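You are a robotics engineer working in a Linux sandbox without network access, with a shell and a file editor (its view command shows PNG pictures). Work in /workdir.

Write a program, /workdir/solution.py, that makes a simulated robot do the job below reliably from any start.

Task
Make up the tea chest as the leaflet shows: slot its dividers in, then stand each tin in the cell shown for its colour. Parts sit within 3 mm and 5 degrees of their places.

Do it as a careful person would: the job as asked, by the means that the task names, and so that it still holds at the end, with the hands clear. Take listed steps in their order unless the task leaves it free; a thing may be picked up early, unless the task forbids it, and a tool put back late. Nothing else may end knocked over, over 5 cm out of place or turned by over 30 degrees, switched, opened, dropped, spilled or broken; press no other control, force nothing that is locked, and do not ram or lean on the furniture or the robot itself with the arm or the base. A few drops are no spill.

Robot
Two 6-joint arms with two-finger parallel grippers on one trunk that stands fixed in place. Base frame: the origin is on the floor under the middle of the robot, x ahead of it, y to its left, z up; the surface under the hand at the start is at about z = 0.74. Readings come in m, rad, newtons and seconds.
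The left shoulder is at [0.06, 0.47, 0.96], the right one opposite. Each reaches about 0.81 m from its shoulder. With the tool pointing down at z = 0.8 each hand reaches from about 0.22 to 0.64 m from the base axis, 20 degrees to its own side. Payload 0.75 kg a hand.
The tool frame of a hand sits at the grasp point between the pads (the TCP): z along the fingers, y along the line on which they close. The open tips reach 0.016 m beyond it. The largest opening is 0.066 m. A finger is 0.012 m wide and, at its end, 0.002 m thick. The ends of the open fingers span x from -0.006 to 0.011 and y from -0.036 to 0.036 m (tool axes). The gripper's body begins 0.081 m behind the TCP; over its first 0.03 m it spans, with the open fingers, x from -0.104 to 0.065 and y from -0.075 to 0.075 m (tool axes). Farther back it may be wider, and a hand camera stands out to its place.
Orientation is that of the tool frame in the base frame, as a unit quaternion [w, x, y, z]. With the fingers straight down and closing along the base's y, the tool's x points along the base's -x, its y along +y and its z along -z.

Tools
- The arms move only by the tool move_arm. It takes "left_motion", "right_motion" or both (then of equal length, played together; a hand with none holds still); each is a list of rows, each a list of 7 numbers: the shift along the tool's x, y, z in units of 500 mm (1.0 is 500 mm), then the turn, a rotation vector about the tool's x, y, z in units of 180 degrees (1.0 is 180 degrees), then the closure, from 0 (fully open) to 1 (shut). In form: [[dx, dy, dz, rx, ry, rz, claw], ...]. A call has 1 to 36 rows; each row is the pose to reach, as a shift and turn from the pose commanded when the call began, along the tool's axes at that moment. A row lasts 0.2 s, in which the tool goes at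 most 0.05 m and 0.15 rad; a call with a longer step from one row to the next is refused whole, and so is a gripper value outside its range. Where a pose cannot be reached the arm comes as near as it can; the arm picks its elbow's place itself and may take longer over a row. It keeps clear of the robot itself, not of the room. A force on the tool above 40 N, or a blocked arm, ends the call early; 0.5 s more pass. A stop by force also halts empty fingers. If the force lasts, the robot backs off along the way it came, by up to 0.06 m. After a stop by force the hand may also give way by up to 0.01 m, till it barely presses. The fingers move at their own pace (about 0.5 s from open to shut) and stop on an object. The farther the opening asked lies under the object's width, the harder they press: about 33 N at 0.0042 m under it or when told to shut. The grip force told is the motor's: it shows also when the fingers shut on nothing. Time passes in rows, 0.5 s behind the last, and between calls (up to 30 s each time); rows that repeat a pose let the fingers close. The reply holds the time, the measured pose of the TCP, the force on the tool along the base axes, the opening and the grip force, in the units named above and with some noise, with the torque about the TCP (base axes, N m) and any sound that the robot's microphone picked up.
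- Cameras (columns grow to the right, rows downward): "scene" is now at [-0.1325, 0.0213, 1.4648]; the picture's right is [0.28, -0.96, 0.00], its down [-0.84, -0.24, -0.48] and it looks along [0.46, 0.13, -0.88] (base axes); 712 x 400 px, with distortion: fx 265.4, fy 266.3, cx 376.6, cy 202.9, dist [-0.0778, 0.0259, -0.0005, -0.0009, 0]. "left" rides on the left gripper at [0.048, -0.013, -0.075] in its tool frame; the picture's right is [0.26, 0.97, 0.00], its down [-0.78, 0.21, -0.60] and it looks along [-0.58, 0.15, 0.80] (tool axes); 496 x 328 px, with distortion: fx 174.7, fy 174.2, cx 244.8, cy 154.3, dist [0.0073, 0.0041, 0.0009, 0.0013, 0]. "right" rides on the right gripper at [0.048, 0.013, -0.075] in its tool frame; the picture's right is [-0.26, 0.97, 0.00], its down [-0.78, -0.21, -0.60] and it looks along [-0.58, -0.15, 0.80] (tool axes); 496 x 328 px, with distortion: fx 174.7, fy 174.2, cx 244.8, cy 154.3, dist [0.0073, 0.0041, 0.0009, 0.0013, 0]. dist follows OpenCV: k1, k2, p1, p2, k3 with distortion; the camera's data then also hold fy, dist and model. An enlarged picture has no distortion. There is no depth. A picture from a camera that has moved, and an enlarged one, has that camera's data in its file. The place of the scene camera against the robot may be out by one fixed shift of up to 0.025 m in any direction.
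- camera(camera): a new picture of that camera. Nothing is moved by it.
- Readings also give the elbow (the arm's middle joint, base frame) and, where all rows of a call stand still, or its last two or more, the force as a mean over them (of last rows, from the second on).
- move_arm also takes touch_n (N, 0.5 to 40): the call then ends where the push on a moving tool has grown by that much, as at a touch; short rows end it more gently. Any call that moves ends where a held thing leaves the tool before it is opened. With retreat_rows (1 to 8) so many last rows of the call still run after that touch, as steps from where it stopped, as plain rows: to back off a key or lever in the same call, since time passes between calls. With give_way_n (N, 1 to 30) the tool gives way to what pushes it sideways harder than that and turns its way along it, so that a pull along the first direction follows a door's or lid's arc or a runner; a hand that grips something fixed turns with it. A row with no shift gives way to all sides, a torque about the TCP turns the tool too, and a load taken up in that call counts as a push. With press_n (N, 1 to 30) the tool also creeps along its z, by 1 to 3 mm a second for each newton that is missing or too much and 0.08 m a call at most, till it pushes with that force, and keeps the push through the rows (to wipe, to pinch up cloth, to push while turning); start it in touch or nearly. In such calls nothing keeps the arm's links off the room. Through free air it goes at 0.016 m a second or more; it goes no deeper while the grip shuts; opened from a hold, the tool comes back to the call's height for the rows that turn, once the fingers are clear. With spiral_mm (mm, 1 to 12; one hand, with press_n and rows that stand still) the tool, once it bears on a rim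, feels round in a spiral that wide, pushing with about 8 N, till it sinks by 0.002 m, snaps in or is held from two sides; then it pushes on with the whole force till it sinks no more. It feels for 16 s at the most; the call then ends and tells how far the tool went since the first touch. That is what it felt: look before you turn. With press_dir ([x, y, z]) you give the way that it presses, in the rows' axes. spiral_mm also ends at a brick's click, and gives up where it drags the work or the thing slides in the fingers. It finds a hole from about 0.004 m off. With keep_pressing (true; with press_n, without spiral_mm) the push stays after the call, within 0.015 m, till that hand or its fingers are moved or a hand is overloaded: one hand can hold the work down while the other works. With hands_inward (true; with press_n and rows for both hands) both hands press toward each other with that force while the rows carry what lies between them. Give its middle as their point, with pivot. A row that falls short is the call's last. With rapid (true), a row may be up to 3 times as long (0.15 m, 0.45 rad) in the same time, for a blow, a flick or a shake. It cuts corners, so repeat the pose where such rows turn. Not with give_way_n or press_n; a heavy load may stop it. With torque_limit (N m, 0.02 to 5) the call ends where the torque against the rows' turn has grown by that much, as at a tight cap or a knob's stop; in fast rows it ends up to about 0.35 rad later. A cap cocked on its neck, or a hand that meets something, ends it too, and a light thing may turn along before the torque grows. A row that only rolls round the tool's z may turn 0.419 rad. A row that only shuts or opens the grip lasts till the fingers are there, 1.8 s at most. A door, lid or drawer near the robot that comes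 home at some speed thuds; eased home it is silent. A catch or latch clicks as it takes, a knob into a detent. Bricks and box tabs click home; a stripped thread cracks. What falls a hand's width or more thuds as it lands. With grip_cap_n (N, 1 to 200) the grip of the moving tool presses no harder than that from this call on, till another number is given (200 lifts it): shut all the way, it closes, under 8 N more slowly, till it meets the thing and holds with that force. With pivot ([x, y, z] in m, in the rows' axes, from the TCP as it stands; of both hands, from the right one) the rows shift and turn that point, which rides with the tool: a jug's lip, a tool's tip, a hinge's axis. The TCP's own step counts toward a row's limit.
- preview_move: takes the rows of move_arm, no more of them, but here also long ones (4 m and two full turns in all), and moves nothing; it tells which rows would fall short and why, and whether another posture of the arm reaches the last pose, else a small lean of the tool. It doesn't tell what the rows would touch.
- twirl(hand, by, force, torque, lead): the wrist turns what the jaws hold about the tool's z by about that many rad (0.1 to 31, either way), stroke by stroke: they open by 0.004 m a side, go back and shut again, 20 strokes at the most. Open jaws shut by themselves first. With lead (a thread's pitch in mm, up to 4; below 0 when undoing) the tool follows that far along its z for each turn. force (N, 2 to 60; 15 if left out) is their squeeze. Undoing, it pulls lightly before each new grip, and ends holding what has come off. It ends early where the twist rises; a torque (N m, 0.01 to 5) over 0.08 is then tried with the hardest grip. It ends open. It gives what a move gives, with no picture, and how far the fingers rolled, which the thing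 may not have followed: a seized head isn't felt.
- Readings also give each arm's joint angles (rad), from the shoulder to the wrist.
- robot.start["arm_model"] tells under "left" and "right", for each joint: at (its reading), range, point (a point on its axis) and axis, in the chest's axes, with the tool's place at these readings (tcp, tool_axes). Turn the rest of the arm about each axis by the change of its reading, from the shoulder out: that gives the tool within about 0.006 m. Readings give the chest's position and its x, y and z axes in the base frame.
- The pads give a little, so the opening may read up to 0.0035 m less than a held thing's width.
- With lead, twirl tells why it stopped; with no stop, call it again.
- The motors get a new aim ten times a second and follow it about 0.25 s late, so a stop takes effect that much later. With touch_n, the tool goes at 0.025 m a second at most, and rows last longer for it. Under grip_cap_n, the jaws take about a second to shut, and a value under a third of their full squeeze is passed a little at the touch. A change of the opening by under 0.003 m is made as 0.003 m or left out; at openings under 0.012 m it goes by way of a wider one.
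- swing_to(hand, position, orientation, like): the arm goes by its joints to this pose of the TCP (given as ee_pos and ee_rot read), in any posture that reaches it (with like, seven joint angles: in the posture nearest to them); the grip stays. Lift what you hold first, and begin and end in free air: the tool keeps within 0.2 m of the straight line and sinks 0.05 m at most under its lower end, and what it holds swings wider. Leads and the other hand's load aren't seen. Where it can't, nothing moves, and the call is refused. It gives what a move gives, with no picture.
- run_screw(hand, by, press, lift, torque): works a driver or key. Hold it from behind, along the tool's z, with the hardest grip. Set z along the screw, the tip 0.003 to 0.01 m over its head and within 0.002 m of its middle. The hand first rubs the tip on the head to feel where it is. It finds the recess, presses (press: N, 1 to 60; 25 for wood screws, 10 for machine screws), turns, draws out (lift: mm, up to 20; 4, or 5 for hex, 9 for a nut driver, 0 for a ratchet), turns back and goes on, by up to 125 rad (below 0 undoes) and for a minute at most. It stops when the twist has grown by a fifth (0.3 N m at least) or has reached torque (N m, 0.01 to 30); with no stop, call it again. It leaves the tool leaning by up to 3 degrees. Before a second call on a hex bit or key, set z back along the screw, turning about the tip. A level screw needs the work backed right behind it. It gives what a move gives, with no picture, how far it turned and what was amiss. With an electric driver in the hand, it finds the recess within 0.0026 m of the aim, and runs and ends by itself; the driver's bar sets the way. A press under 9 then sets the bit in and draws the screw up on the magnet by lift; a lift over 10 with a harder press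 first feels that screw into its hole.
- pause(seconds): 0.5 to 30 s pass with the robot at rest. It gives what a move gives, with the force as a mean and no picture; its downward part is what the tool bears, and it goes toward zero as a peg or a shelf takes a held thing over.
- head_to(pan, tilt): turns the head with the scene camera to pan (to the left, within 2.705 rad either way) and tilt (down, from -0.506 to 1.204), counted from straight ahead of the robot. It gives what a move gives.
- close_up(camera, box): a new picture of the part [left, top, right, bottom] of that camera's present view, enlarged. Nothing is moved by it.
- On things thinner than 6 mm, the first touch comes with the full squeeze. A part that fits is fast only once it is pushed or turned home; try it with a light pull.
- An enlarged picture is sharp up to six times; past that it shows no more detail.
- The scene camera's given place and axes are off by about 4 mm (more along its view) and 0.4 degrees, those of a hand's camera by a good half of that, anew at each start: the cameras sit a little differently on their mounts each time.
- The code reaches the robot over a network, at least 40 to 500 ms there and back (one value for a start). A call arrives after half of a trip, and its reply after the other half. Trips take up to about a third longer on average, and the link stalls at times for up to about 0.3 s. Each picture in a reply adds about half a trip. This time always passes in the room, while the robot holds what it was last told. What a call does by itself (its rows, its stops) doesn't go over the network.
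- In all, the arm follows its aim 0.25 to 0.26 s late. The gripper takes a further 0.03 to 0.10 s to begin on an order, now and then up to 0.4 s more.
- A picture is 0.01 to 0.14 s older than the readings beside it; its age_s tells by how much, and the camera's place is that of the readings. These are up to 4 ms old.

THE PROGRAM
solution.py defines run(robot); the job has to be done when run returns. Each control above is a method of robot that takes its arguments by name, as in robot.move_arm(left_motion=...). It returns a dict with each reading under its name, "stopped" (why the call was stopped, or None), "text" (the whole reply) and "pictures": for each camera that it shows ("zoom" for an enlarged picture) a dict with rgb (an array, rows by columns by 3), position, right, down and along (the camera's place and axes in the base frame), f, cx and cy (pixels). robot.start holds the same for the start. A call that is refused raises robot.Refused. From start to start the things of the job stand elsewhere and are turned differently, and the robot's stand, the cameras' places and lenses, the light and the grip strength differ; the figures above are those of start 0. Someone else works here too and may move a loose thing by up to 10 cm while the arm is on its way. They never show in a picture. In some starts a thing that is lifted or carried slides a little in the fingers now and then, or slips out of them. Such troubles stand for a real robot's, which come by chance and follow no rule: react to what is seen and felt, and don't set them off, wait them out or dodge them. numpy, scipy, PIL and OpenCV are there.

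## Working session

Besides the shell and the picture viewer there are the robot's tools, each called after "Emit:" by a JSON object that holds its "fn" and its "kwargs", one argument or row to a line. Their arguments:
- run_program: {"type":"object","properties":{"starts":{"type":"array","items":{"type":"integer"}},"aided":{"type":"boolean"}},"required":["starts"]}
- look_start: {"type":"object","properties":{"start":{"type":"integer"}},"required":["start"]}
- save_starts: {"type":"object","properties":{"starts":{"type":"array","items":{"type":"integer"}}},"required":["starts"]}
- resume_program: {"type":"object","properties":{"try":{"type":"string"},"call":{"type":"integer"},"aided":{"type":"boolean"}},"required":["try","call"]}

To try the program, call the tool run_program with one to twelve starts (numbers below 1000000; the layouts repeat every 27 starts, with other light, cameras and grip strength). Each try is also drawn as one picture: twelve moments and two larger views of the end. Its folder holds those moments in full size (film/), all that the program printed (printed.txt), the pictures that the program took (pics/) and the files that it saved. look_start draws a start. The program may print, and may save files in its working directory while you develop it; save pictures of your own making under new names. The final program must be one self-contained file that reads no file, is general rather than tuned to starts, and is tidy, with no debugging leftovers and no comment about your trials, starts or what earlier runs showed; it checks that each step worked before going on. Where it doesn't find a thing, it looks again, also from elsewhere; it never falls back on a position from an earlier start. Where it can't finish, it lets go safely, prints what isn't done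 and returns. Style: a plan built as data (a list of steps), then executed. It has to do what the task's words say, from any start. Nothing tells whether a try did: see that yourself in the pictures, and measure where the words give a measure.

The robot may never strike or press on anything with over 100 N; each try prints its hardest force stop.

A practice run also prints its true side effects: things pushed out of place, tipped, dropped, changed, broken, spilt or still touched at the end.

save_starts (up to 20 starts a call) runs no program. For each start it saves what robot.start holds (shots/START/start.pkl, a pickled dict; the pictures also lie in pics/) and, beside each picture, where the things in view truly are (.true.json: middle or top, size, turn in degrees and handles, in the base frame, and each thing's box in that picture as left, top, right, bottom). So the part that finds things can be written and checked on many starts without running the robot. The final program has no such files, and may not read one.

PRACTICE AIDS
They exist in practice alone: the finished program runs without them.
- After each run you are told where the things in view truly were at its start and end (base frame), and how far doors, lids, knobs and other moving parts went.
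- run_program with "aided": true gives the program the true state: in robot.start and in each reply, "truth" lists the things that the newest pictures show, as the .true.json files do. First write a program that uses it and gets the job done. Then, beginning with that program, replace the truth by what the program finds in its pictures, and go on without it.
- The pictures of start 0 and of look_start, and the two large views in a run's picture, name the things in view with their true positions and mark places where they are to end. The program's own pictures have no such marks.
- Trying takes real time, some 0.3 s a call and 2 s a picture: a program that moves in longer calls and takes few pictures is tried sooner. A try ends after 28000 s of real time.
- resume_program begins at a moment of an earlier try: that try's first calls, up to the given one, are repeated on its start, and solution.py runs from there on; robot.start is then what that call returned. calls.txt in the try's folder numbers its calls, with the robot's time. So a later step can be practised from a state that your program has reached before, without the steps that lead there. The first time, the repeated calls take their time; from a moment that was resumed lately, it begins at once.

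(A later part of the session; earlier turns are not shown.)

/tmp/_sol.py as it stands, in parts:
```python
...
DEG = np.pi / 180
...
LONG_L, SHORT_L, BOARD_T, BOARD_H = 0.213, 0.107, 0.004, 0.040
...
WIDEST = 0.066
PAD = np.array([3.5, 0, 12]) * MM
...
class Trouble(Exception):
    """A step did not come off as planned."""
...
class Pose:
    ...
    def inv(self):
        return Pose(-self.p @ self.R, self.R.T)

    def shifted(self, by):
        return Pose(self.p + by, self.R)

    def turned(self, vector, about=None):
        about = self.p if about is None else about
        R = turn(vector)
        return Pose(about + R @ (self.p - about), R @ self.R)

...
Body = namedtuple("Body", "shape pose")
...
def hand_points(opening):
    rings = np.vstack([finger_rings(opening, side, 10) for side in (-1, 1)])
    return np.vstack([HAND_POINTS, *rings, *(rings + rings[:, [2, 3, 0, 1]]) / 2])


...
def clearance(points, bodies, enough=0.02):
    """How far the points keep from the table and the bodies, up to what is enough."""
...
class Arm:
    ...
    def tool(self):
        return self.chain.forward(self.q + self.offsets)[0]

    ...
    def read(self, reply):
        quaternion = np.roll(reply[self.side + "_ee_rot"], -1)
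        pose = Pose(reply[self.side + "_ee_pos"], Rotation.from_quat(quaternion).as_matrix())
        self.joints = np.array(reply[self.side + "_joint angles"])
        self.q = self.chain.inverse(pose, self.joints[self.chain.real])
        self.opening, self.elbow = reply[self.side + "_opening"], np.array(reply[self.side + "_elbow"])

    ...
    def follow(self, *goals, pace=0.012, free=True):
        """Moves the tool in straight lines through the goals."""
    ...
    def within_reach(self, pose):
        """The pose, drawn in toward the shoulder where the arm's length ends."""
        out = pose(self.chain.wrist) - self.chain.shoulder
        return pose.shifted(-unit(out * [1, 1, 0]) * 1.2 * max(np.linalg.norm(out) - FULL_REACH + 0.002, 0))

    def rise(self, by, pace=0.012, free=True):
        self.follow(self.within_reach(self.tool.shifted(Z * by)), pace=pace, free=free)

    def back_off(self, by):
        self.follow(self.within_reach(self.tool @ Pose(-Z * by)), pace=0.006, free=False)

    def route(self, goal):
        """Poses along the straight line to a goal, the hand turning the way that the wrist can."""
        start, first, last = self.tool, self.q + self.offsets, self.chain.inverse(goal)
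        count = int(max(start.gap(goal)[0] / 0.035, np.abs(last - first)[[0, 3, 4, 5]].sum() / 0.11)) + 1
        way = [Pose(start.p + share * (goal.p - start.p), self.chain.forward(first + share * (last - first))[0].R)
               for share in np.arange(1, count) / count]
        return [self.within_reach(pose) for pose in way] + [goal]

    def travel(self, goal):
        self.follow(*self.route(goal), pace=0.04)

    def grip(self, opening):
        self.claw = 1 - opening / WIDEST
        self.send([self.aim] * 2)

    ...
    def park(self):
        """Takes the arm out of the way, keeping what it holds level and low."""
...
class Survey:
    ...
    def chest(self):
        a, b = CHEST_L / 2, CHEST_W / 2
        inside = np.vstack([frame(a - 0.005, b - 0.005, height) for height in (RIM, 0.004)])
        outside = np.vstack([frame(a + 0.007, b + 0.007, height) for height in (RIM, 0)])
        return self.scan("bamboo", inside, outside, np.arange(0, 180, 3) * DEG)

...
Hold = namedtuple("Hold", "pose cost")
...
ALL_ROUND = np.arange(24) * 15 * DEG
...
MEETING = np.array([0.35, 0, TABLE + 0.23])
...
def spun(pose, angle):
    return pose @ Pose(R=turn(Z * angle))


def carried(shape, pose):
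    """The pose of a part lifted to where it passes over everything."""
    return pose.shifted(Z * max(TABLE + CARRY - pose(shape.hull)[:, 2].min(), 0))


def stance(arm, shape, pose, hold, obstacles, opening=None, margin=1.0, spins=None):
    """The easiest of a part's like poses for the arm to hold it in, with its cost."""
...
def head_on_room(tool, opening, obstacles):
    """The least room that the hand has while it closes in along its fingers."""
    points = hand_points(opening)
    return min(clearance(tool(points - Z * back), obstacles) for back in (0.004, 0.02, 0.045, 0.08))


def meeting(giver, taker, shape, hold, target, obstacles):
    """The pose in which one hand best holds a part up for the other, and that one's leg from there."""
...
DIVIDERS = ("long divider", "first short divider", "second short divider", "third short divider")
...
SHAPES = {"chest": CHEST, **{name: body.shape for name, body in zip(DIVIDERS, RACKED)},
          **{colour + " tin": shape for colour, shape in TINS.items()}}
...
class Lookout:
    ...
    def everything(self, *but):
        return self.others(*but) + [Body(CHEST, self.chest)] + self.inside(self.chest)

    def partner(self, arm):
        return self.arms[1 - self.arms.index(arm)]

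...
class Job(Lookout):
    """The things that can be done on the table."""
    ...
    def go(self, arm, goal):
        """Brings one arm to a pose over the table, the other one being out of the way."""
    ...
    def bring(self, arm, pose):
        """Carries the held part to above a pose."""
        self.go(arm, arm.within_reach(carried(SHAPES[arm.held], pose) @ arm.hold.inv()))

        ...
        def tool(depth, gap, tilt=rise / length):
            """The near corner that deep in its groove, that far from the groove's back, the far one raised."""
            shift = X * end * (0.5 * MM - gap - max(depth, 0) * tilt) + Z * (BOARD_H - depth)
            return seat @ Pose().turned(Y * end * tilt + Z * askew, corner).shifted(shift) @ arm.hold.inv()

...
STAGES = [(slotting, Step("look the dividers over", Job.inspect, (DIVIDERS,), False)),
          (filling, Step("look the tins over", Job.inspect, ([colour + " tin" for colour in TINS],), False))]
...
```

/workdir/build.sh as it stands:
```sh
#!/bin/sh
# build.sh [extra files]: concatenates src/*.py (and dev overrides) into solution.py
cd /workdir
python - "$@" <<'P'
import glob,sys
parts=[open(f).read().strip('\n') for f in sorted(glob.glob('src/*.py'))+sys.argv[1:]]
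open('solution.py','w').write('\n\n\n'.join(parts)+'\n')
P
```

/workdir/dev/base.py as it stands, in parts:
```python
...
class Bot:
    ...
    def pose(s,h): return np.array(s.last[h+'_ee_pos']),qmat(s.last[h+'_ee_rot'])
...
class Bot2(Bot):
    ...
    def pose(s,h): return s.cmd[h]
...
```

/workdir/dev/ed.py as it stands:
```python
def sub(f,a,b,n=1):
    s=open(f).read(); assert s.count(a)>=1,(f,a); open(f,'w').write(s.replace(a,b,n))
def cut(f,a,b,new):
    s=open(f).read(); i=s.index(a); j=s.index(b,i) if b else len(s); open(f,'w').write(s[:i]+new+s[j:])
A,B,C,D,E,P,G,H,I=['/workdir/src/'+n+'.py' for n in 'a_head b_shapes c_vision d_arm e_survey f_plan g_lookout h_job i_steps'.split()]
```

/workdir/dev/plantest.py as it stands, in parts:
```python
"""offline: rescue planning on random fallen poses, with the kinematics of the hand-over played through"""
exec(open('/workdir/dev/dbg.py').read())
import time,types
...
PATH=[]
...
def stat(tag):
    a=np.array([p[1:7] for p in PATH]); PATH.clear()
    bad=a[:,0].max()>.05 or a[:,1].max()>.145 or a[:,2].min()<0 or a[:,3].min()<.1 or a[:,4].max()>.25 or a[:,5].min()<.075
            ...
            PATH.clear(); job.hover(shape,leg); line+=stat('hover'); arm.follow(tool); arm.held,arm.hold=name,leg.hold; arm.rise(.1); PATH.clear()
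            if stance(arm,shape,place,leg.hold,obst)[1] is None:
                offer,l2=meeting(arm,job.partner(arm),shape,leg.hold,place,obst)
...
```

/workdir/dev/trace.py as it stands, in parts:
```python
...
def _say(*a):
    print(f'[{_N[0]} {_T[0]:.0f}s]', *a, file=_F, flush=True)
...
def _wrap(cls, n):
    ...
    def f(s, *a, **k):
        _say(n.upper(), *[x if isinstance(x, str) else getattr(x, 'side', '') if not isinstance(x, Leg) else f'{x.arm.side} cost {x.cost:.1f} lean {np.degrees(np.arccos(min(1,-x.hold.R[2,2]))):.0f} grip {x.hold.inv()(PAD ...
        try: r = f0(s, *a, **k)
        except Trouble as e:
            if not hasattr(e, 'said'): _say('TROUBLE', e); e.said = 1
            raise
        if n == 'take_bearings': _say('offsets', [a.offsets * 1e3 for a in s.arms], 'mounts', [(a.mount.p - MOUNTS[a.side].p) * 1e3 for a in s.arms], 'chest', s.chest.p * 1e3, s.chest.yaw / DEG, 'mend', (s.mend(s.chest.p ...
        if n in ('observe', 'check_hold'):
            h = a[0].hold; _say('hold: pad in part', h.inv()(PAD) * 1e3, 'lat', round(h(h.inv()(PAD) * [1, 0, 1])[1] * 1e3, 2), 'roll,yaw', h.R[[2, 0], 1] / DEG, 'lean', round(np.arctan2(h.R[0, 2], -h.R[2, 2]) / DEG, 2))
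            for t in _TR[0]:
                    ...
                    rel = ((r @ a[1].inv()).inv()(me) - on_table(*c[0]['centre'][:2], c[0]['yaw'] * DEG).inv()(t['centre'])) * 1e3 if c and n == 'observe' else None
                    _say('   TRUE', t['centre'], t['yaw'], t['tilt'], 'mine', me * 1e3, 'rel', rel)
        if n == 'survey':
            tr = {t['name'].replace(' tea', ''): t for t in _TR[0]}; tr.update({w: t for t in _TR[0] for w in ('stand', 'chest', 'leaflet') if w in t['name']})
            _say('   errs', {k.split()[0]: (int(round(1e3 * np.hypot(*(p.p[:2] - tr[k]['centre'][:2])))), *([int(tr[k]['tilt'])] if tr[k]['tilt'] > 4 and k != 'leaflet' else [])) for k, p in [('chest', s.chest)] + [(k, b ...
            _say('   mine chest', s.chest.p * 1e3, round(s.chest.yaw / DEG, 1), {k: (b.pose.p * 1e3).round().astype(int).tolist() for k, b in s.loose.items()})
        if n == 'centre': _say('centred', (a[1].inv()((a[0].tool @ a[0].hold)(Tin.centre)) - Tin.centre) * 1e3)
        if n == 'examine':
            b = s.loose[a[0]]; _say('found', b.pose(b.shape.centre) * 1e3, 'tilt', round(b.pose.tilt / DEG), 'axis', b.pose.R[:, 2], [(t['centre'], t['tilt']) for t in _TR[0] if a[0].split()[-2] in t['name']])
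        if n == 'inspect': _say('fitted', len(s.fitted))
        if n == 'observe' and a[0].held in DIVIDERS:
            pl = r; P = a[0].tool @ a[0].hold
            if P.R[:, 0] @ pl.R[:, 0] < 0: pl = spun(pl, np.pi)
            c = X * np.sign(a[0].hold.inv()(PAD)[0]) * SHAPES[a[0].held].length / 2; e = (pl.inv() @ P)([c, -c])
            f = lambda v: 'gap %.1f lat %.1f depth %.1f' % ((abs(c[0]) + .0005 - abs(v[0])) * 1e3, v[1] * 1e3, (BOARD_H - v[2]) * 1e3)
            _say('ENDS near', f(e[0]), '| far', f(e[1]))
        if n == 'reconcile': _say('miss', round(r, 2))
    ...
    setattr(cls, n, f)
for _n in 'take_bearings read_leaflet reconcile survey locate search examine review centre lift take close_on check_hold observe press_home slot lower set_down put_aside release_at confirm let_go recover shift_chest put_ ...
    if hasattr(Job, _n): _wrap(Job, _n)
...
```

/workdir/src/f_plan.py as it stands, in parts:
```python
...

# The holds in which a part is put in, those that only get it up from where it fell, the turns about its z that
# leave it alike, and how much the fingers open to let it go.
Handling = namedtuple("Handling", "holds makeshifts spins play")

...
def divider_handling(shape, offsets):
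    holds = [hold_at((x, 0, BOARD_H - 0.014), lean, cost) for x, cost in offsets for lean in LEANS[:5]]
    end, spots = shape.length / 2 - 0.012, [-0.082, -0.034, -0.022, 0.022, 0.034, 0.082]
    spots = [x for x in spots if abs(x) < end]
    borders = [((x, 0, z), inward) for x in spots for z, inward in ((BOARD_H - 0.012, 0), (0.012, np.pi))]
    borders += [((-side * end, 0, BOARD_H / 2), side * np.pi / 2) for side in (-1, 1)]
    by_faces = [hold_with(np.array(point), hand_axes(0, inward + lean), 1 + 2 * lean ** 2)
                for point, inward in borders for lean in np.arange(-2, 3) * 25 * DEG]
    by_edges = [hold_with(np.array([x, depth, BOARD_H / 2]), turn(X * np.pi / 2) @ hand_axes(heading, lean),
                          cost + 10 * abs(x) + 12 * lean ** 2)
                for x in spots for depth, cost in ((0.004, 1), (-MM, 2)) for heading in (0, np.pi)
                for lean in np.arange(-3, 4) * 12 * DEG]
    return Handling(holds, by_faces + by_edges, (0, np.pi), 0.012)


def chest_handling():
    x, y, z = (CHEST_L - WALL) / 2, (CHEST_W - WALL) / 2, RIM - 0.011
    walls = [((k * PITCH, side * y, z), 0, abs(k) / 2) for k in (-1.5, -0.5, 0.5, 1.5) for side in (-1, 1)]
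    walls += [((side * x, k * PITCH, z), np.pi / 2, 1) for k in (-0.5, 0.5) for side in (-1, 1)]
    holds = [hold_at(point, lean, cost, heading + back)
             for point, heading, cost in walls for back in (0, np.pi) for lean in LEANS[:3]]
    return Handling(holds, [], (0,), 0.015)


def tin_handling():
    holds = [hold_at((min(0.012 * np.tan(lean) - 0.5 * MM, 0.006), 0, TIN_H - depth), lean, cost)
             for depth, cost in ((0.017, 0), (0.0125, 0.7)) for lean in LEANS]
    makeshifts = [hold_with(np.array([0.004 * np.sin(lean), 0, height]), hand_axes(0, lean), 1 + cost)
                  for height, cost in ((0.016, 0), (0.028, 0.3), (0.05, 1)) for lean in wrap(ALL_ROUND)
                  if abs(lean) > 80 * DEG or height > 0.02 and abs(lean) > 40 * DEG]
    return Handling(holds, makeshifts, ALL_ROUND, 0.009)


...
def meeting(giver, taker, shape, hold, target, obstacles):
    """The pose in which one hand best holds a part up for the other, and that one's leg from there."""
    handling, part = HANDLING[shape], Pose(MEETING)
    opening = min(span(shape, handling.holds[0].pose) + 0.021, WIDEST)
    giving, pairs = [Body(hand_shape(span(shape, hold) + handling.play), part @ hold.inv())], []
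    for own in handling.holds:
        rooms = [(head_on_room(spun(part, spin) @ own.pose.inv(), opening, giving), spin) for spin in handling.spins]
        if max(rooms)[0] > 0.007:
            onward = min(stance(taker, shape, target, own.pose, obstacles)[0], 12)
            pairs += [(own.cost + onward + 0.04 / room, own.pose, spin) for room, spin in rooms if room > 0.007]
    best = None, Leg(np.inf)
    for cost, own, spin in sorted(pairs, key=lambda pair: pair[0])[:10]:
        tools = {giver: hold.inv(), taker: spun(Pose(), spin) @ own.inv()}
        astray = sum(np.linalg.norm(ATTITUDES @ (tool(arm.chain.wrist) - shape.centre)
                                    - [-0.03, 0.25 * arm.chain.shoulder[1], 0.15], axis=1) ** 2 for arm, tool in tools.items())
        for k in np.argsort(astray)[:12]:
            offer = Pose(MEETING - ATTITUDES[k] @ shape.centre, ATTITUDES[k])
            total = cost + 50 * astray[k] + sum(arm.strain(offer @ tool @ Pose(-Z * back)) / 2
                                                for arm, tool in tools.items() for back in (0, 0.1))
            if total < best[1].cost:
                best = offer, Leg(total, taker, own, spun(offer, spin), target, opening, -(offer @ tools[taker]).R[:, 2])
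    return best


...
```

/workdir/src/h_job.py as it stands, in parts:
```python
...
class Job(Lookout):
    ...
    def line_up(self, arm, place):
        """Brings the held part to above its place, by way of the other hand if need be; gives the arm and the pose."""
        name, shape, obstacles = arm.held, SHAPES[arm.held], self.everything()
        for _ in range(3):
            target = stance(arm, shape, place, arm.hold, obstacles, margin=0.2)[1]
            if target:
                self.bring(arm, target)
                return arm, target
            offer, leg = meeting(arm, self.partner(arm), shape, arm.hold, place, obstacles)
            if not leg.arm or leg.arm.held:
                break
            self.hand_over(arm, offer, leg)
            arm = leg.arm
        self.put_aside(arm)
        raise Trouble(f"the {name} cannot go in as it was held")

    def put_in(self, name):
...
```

```bash
cd /workdir; python - <<'E'
import sys; sys.path.insert(0,'/workdir/dev')
from ed import *
cut(P,"    for own in handling.holds:\n        rooms","    best = None, Leg","""    holds = [Hold(pose, cost + stance(taker, shape, target, pose, obstacles)[0]) for pose, cost in handling.holds]
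    for own, cost in [hold for hold in holds if hold.cost < 12] or [(pose, cost + 5) for pose, cost in handling.passing]:
        rooms = [(head_on_room(spun(part, spin) @ own.inv(), opening, giving), spin) for spin in handling.spins]
        pairs += [(cost + 0.04 / room, own, spin) for room, spin in rooms if room > 0.007]
""")
sub(P,"""# The holds in which a part is put in, those that only get it up from where it fell, the turns about its z that
# leave it alike, and how much the fingers open to let it go.
Handling = namedtuple("Handling", "holds makeshifts spins play")""","""# The holds in which a part is put in, those that only get it up from where it fell, those for a hand that has to
# pass it on; the turns about its z that leave it alike, and how much the fingers open to let it go.
Handling = namedtuple("Handling", "holds makeshifts passing spins play")""")
sub(P,"    return Handling(holds, by_faces + by_edges, (0, np.pi), 0.012)","""    passing = [hold for hold in by_faces if hold.pose.inv()(PAD)[2] < 0.6 * BOARD_H]
    return Handling(holds, by_faces + by_edges, passing, (0, np.pi), 0.012)""")
sub(P,"Handling(holds, [], (0,), 0.015)","Handling(holds, [], [], (0,), 0.015)")
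sub(P,"Handling(holds, makeshifts, ALL_ROUND, 0.009)","Handling(holds, makeshifts, holds, ALL_ROUND, 0.009)")
s=open('/workdir/dev/plantest.py').read()
a=s.index("            if stance(arm,shape,place,leg.hold,obst)[1] is None:"); b=s.index("            ok+=1")
s=s[:a]+'''            for _ in range(3):
                tg=stance(arm,shape,place,arm.hold,obst,margin=.2)[1]
                if tg: job.bring(arm,tg); line+=stat('bring'); break
                offer,l2=meeting(arm,job.partner(arm),shape,arm.hold,place,obst)
                if not l2.arm: line+=' aside'; break
                arm.rise(max(MEETING[2]-arm.tool.p[2],.01)); arm.travel(offer@arm.hold.inv()); line+=f' meet {l2.cost:.1f}'+stat('offer')
                g=l2.source@l2.hold.inv(); tk=l2.arm; tk.travel(g.shifted(l2.back*.12))
                room=min(clearance(p[7](hand_points(.06)),[arm.hand,Body(shape,offer)]) for p in PATH); line+=stat('taker')+(f' room {room:.3f}' if room<.02 else '')
                tk.follow(g); tk.held,tk.hold=name,l2.hold; arm.held=None; arm.back_off(.08); PATH.clear(); arm.park()
                room=min(clearance(p[7](hand_points(.06)),[tk.hand,Body(shape,offer)]) for p in PATH); line+=stat('park')+(f' room {room:.3f}' if room<.02 else '')
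                arm=tk
            else: line+=' noplace'
'''+s[b:]
open('/workdir/dev/plantest.py','w').write(s)
E
(python dev/plantest.py short 0 16 > /tmp/s.txt &  python dev/plantest.py long 0 10 > /tmp/l.txt; python dev/plantest.py tin 1 8 > /tmp/u.txt; wait); cat /tmp/s.txt /tmp/l.txt /tmp/u.txt | cut -c1-200
```

```text
14 at [372.22  95.72] gap  10 t 1.0 l cost 7.2 tilt 12 roll -0 grip [-34.  -1.  20.] meet 3.2
 0 at [447.3   60.35] gap  19 t 0.1 NONE
10 at [396.38 275.61] gap   1 t 1.1 l cost 6.8 tilt 0 roll -0 grip [-22.  -1.  20.] meet 9.0 meet 3.5
 5 at [408.19 220.99] gap  39 t 0.8 l cost 6.2 tilt 0 roll 0 grip [22. -1. 20.] meet 7.4
10 at [279.89 288.15] gap  39 t 1.0 l cost 6.8 tilt 0 roll 0 grip [-22.  -1.  20.] meet 9.0 meet 3.5
13 at [354.06 113.26] gap   5 t 1.1 l cost 5.9 tilt 0 roll 0 grip [22. -1. 20.] meet 6.6
 0 at [451.19  90.98] gap  28 t 1.8 l cost 7.0 tilt 0 roll 0 grip [-22.  -1.  20.] meet 9.0 meet 9.4
 2 at [454.38 554.81] gap  28 t 1.0 l cost 6.7 tilt 0 roll 0 grip [22. -1. 20.] meet 8.9 meet 3.4
 8 at [354.25 174.78] gap  10 t 1.1 l cost 5.2 tilt 0 roll -0 grip [-22.  -1.  20.] meet 4.4
14 at [373.56  60.41] gap   1 t 1.0 l cost 10.4 tilt 24 roll -0 grip [34. -1. 20.] meet 3.7
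15 at [541.   250.42] gap  14 t 1.1 l cost 6.7 tilt 0 roll 0 grip [-22.  -1.  20.] meet 9.0 meet 3.4
14 at [237.75  63.58] gap   8 t 1.0 l cost 7.6 tilt 12 roll 0 grip [22. -1. 20.] meet 6.7
 2 at [571.15 295.42] gap   6 t 1.1 l cost 7.1 tilt 0 roll 0 grip [-22.  -1.  20.] meet 9.0 meet 3.4
 0 at [438.65 120.52] gap  33 t 1.0 l cost 6.6 tilt 0 roll -0 grip [22. -1. 20.] meet 9.1 meet 9.4
 0 at [384.67  94.74] gap  36 t 1.1 l cost 6.8 tilt 0 roll 0 grip [22. -1. 20.] meet 8.9 meet 9.4
15 at [512.05 228.31] gap   7 t 1.0 l cost 6.9 tilt 0 roll 0 grip [22. -1. 20.] meet 8.9 meet 3.4
15 16
14 at [313.93 255.24] gap  31 t 1.2 l cost 5.3 tilt 0 roll 0 grip [22. -1. 20.] meet 4.9
14 at [289.76  72.39] gap  16 t 1.1 l cost 7.0 tilt 12 roll -0 grip [-82.  -1.  20.] meet 3.2
 9 at [220.89 278.78] gap   6 t 0.1 NONE
 2 at [463.77 297.17] gap   1 t 1.1 l cost 7.3 tilt 0 roll 0 grip [82. -1. 20.] meet 9.3 meet 3.9
13 at [431.37 148.72] gap   1 t 0.8 l cost 5.7 tilt 0 roll -0 grip [-22.  -1.  20.] meet 6.0
 0 at [384.67  94.74] gap  22 t 1.1 l cost 5.9 tilt 0 roll 0 grip [22. -1. 20.] meet 6.3
15 at [538.09 193.82] gap   2 t 0.5 l cost 6.9 tilt 0 roll 0 grip [-34.  -1.  20.] meet 8.8
10 at [522.87 334.07] gap  19 t 0.8 l cost 6.2 tilt 0 roll 0 grip [22. -1. 20.] meet 7.5
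 2 at [443.84 305.23] gap  18 t 1.9 l cost 7.3 tilt 0 roll 0 grip [82. -1. 20.] meet 9.3 meet 3.9
15 at [496.82 132.42] gap   5 t 0.9 l cost 9.0 tilt 0 roll 0 grip [82. -1. 20.] meet 9.7
9 10
 8 at [ 408.68 -123.19] gap  47 t 2.7 r cost 3.0 tilt 0 roll -0 grip [ 4.  0. 16.] meet 5.3
 5 at [458.46 -93.84] gap  20 t 6.3 r cost 5.9 tilt 21 roll 15 grip [ 3.86  0.   28.  ] meet 8.3
 0 at [ 540.88 -162.97] gap  52 t 2.0 r cost 3.3 tilt 15 roll -0 grip [ 3.86  0.   16.  ] meet 6.0
10 at [ 443.09 -336.75] gap  50 t 2.9 r cost 2.6 tilt 0 roll -0 grip [ 4.  0. 16.] meet 3.3
 8 at [ 428.73 -224.26] gap  33 t 2.2 r cost 2.7 tilt 0 roll 0 grip [-4.  0. 16.] meet 4.3
 0 at [ 337.49 -113.1 ] gap  15 t 1.6 r cost 4.7 tilt 15 roll 0 grip [-3.86  0.   28.  ] meet 9.2
 8 at [ 474.75 -238.51] gap  39 t 2.7 r cost 2.4 tilt 0 roll -0 grip [ 4.  0. 16.] meet 3.4
 6 at [ 422.47 -131.54] gap  18 t 1.7 r cost 4.2 tilt 0 roll -0 grip [ 4.  0. 16.] meet 8.4
8 8
```

```bash
cd /workdir; cat > dev/drops.py <<'E'
# dev only: lets go of parts during the carry, to exercise the recovery
TRIES, ROUNDS = 4, 1
_DROP = dict(which=__WHICH__, done=set(), rng=None)
_line_up0 = Job.line_up
def _line_up(s, arm, place):
    name = arm.held
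    if _DROP['rng'] is None: _DROP['rng'] = np.random.default_rng(int(abs(s.chest.p[0]) * 1e3) // 20 + __SEED__)
    rng = _DROP['rng']
    if name not in _DROP['done'] and any(w in name for w in _DROP['which']):
        _DROP['done'].add(name)
        tg = stance(arm, SHAPES[name], place, arm.hold, s.everything(), margin=.2)[1]
        if tg:
            way = arm.route(arm.within_reach(carried(SHAPES[name], tg) @ arm.hold.inv()))
            share = rng.random(); pose = way[int(share * len(way))]
            if name not in DIVIDERS: pose = pose.turned(pose.R[:, 1] * rng.uniform(-5, 25) * DEG)
            s.partner(arm).park(); arm.travel(arm.within_reach(pose))
            _say('DROP', name, 'share %.2f' % share, arm.tool.p * 1e3)
            arm.grip(min(arm.width + 0.02, WIDEST)); arm.held = None
            raise Trouble('dropped on purpose')
    return _line_up0(s, arm, place)
Job.line_up = _line_up
if 'tin' not in _DROP['which']: STAGES = STAGES[:1]
_run1 = run
def run(robot):
    _run1(robot); raise SystemExit(1)
E
cat > dev/mkdrop.sh <<'E'
#!/bin/sh
# mkdrop.sh "['tin']" SEED
cd /workdir; sed "s/__WHICH__/$1/; s/__SEED__/$2/" dev/drops.py > /tmp/drops.py; ./build.sh dev/trace.py /tmp/drops.py; python -c "import solution"
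E
chmod +x dev/mkdrop.sh
python - <<'E'
import sys; sys.path.insert(0,'/workdir/dev')
from ed import *
T='/workdir/dev/trace.py'
sub(T,"lift take close_on","lift take hand_over close_on")
sub(T,"grip {x.hold.inv()(PAD)*1e3}'","grip {x.hold.inv()(PAD)*1e3} back {x.back}'")
sub(T,"[(t['centre'], t['tilt']) for t in _TR[0] if a[0].split()[-2] in t['name']])","[(t['centre'], t['tilt']) for t in _TR[0] if a[0].split()[-2] in t['name'] and (t['tilt'] > 3 or 'tin' in t['name'])])")
E
dev/mkdrop.sh "['divider']" 0
```

```text
(no output)
```

Emit:
{"fn": "run_program", "kwargs": {
  "starts": [13,14,10,5],
  "aided": true
}}

```text
start 13: the program crashed; ended at 191 s after 95 calls; force stops 0; side effects: none; picture: runs/028_start13/film.png
truly, at the start (base frame, m): bamboo tea chest middle [0.462, 0.01, 0.763], turned 10.0 degrees; long divider middle [0.41, 0.205, 0.766], turned -127.0 degrees; short divider middle [0.323, 0.27, 0.766], turned -127.0 degrees; short divider middle [0.352, 0.248, 0.766], turned -127.0 degrees; short divider middle [0.381, 0.227, 0.766], turned -127.0 degrees; green tea tin middle [0.318, -0.267, 0.773], turned -160.0 degrees; yellow tea tin middle [0.428, -0.163, 0.773], turned -139.0 degrees; red tea tin middle [0.524, -0.142, 0.773], turned 98.0 degrees; cream tea tin middle [0.51, -0.417, 0.773], turned -20.0 degrees; blue tea tin middle [0.259, 0.011, 0.773], turned 7.0 degrees; black tea tin middle [0.334, -0.185, 0.773], turned 16.0 degrees; orange tea tin middle [0.532, -0.302, 0.773], turned -122.0 degrees; purple tea tin middle [0.382, -0.414, 0.773], turned -82.0 degrees; divider stand middle [0.366, 0.238, 0.749], turned -127.0 degrees; leaflet middle [0.721, -0.066, 0.873], turned -85.0 degrees
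truly, at the end (base frame, m): bamboo tea chest middle [0.462, 0.01, 0.763], turned 10.0 degrees; long divider middle [0.432, 0.099, 0.742], turned -163.0 degrees; short divider middle [0.323, 0.27, 0.766], turned -127.0 degrees; short divider middle [0.352, 0.248, 0.766], turned -127.0 degrees; short divider middle [0.381, 0.227, 0.766], turned -127.0 degrees; green tea tin middle [0.318, -0.267, 0.773], turned -160.0 degrees; yellow tea tin middle [0.428, -0.163, 0.773], turned -139.0 degrees; red tea tin middle [0.524, -0.142, 0.773], turned 98.0 degrees; cream tea tin middle [0.51, -0.417, 0.773], turned -20.0 degrees; blue tea tin middle [0.259, 0.011, 0.773], turned 7.0 degrees; black tea tin middle [0.334, -0.185, 0.773], turned 16.0 degrees; orange tea tin middle [0.532, -0.302, 0.773], turned -122.0 degrees; purple tea tin middle [0.382, -0.414, 0.773], turned -82.0 degrees
Could not slot in the long divider: no arm has a clear way to bring the long divider to its place.
Not done: slot in the long divider; slot in the first short divider; slot in the second short divider; slot in the third short divider; stand the purple tin in its cell; stand the cream tin in its cell; stand the orange tin in its cell; stand the red tin in its cell; stand the black tin in its cell; stand the yellow tin in its cell; stand the green tin in its cell; stand the blue tin in its cell.

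start 14: the program crashed; ended at 268 s after 121 calls; force stops 0; side effects: none; picture: runs/028_start14/film.png
truly, at the start (base frame, m): bamboo tea chest middle [0.319, -0.071, 0.763], turned -89.0 degrees; long divider middle [0.36, 0.17, 0.766], turned -80.0 degrees; short divider middle [0.253, 0.151, 0.766], turned -80.0 degrees; short divider middle [0.289, 0.157, 0.766], turned -80.0 degrees; short divider middle [0.324, 0.163, 0.766], turned -80.0 degrees; green tea tin middle [0.533, 0.109, 0.773], turned 41.0 degrees; yellow tea tin middle [0.444, -0.472, 0.773], turned 172.0 degrees; red tea tin middle [0.454, 0.005, 0.773], turned 60.0 degrees; cream tea tin middle [0.296, -0.242, 0.773], turned -117.0 degrees; blue tea tin middle [0.59, -0.291, 0.773], turned 13.0 degrees; black tea tin middle [0.448, -0.078, 0.773], turned -150.0 degrees; orange tea tin middle [0.346, -0.324, 0.773], turned -177.0 degrees; purple tea tin middle [0.278, -0.456, 0.773], turned -113.0 degrees; divider stand middle [0.306, 0.16, 0.749], turned -80.0 degrees; leaflet middle [0.705, 0.137, 0.873], turned -96.0 degrees
truly, at the end (base frame, m): bamboo tea chest middle [0.319, -0.071, 0.763], turned -89.0 degrees; long divider middle [0.336, 0.016, 0.802], turned -85.0 degrees; short divider middle [0.252, 0.151, 0.766], turned -80.0 degrees; short divider middle [0.288, 0.157, 0.766], turned -80.0 degrees; short divider middle [0.323, 0.163, 0.766], turned -80.0 degrees; green tea tin middle [0.533, 0.109, 0.773], turned 41.0 degrees; yellow tea tin middle [0.444, -0.472, 0.773], turned 172.0 degrees; red tea tin middle [0.454, 0.005, 0.773], turned 60.0 degrees; cream tea tin middle [0.296, -0.242, 0.773], turned -117.0 degrees; blue tea tin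 middle [0.59, -0.291, 0.773], turned 13.0 degrees; black tea tin middle [0.448, -0.078, 0.773], turned -150.0 degrees; orange tea tin middle [0.346, -0.324, 0.773], turned -177.0 degrees; purple tea tin middle [0.278, -0.456, 0.773], turned -113.0 degrees; black roller middle [0.26, -0.86, 0.752], turned -90.0 degrees
Could not slot in the long divider: the long divider is not where it was expected.
Not done: slot in the long divider; slot in the first short divider; slot in the second short divider; slot in the third short divider; stand the green tin in its cell; stand the yellow tin in its cell; stand the blue tin in its cell; stand the black tin in its cell; stand the red tin in its cell; stand the cream tin in its cell; stand the orange tin in its cell; stand the purple tin in its cell.

start 10: the program crashed; ended at 296 s after 162 calls; force stops 0; side effects: none; picture: runs/028_start10/film.png
truly, at the start (base frame, m): bamboo tea chest middle [0.391, 0.101, 0.763], turned -101.0 degrees; long divider middle [0.458, 0.363, 0.766], turned -111.0 degrees; short divider middle [0.357, 0.401, 0.766], turned -111.0 degrees; short divider middle [0.39, 0.389, 0.766], turned -111.0 degrees; short divider middle [0.424, 0.376, 0.766], turned -111.0 degrees; green tea tin middle [0.603, -0.099, 0.773], turned 171.0 degrees; yellow tea tin middle [0.263, -0.183, 0.773], turned -76.0 degrees; red tea tin middle [0.426, -0.137, 0.773], turned -38.0 degrees; cream tea tin middle [0.246, 0.039, 0.773], turned 152.0 degrees; blue tea tin middle [0.523, 0.032, 0.773], turned 45.0 degrees; black tea tin middle [0.472, -0.269, 0.773], turned -15.0 degrees; orange tea tin middle [0.346, -0.153, 0.773], turned 32.0 degrees; purple tea tin middle [0.336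, -0.311, 0.773], turned 57.0 degrees; divider stand middle [0.407, 0.382, 0.749], turned -111.0 degrees
truly, at the end (base frame, m): bamboo tea chest middle [0.39, 0.101, 0.763], turned -101.0 degrees; long divider middle [0.39, 0.101, 0.767], turned 79.0 degrees; short divider middle [0.355, 0.402, 0.766], turned -111.0 degrees; short divider middle [0.389, 0.389, 0.766], turned -111.0 degrees; short divider middle [0.411, 0.167, 0.807], turned 172.0 degrees; green tea tin middle [0.603, -0.099, 0.773], turned 171.0 degrees; yellow tea tin middle [0.263, -0.183, 0.773], turned -76.0 degrees; red tea tin middle [0.426, -0.137, 0.773], turned -38.0 degrees; cream tea tin middle [0.246, 0.039, 0.773], turned 152.0 degrees; blue tea tin middle [0.523, 0.032, 0.773], turned 45.0 degrees; black tea tin middle [0.472, -0.269, 0.773], turned -15.0 degrees; orange tea tin middle [0.346, -0.153, 0.773], turned 32.0 degrees; purple tea tin middle [0.336, -0.311, 0.773], turned 57.0 degrees; black roller middle [0.26, -0.76, 0.752], turned -90.0 degrees; divider stand middle [0.406, 0.383, 0.749], turned -111.0 degrees; rusty roller middle [0.36, -0.77, 0.752], turned -90.0 degrees
Could not slot in the first short divider: the first short divider is not where it was expected.
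Not done: slot in the first short divider; slot in the second short divider; slot in the third short divider; stand the cream tin in its cell; stand the red tin in its cell; stand the purple tin in its cell; stand the yellow tin in its cell; stand the orange tin in its cell; stand the green tin in its cell; stand the blue tin in its cell; stand the black tin in its cell.

start 5: the program crashed; ended at 176 s after 84 calls; force stops 0; side effects: none; picture: runs/028_start5/film.png
truly, at the start (base frame, m): bamboo tea chest middle [0.409, 0.089, 0.763], turned 11.0 degrees; long divider middle [0.349, 0.32, 0.766], turned -85.0 degrees; short divider middle [0.241, 0.311, 0.766], turned -85.0 degrees; short divider middle [0.277, 0.314, 0.766], turned -85.0 degrees; short divider middle [0.313, 0.317, 0.766], turned -85.0 degrees; green tea tin middle [0.215, 0.048, 0.773], turned 3.0 degrees; yellow tea tin middle [0.496, -0.151, 0.773], turned 73.0 degrees; red tea tin middle [0.25, -0.177, 0.773], turned 21.0 degrees; cream tea tin middle [0.349, -0.079, 0.773], turned 60.0 degrees; blue tea tin middle [0.349, -0.268, 0.773], turned 37.0 degrees; black tea tin middle [0.483, -0.077, 0.773], turned 71.0 degrees; orange tea tin middle [0.327, -0.45, 0.773], turned -59.0 degrees; purple tea tin middle [0.473, -0.325, 0.773], turned 8.0 degrees; divider stand middle [0.295, 0.315, 0.749], turned -85.0 degrees; leaflet middle [0.679, -0.028, 0.873], turned -97.0 degrees
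truly, at the end (base frame, m): bamboo tea chest middle [0.409, 0.089, 0.763], turned 11.0 degrees; long divider middle [0.385, 0.277, 0.756], turned -65.0 degrees; short divider middle [0.241, 0.311, 0.766], turned -85.0 degrees; short divider middle [0.277, 0.314, 0.766], turned -85.0 degrees; short divider middle [0.314, 0.317, 0.766], turned -85.0 degrees; green tea tin middle [0.215, 0.048, 0.773], turned 3.0 degrees; yellow tea tin middle [0.496, -0.151, 0.773], turned 73.0 degrees; red tea tin middle [0.25, -0.177, 0.773], turned 21.0 degrees; cream tea tin middle [0.349, -0.079, 0.773], turned 60.0 degrees; blue tea tin middle [0.349, -0.268, 0.773], turned 37.0 degrees; black tea tin middle [0.483, -0.077, 0.773], turned 71.0 degrees; orange tea tin middle [0.327, -0.45, 0.773], turned -59.0 degrees; purple tea tin middle [0.473, -0.325, 0.773], turned 8.0 degrees; divider stand middle [0.295, 0.315, 0.749], turned -85.0 degrees; black roller middle [0.26, -0.86, 0.752], turned -90.0 degrees
Could not slot in the long divider: the long divider is not where it was expected.
Not done: slot in the long divider; slot in the first short divider; slot in the second short divider; slot in the third short divider; stand the purple tin in its cell; stand the orange tin in its cell; stand the cream tin in its cell; stand the black tin in its cell; stand the red tin in its cell; stand the blue tin in its cell; stand the green tin in its cell; stand the yellow tin in its cell.
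```

```bash
cd /workdir && ls && wc -l src/*.py && ls runs | tail -20
```

```text
build.sh
dev
pics
runs
shots
solution.py
src
start0
   121 src/a_head.py
   242 src/b_shapes.py
   249 src/c_vision.py
   251 src/d_arm.py
   204 src/e_survey.py
   230 src/f_plan.py
   449 src/g_lookout.py
   350 src/h_job.py
    63 src/i_steps.py
  2159 total
025_start0
025_start10
025_start12
025_start2
025_start5
025_start6
025_start8
025_start9
026_start0
026_start12
026_start6
026_start8
027_start13
027_start14
027_start15
027_start6
028_start10
028_start13
028_start14
028_start5
```

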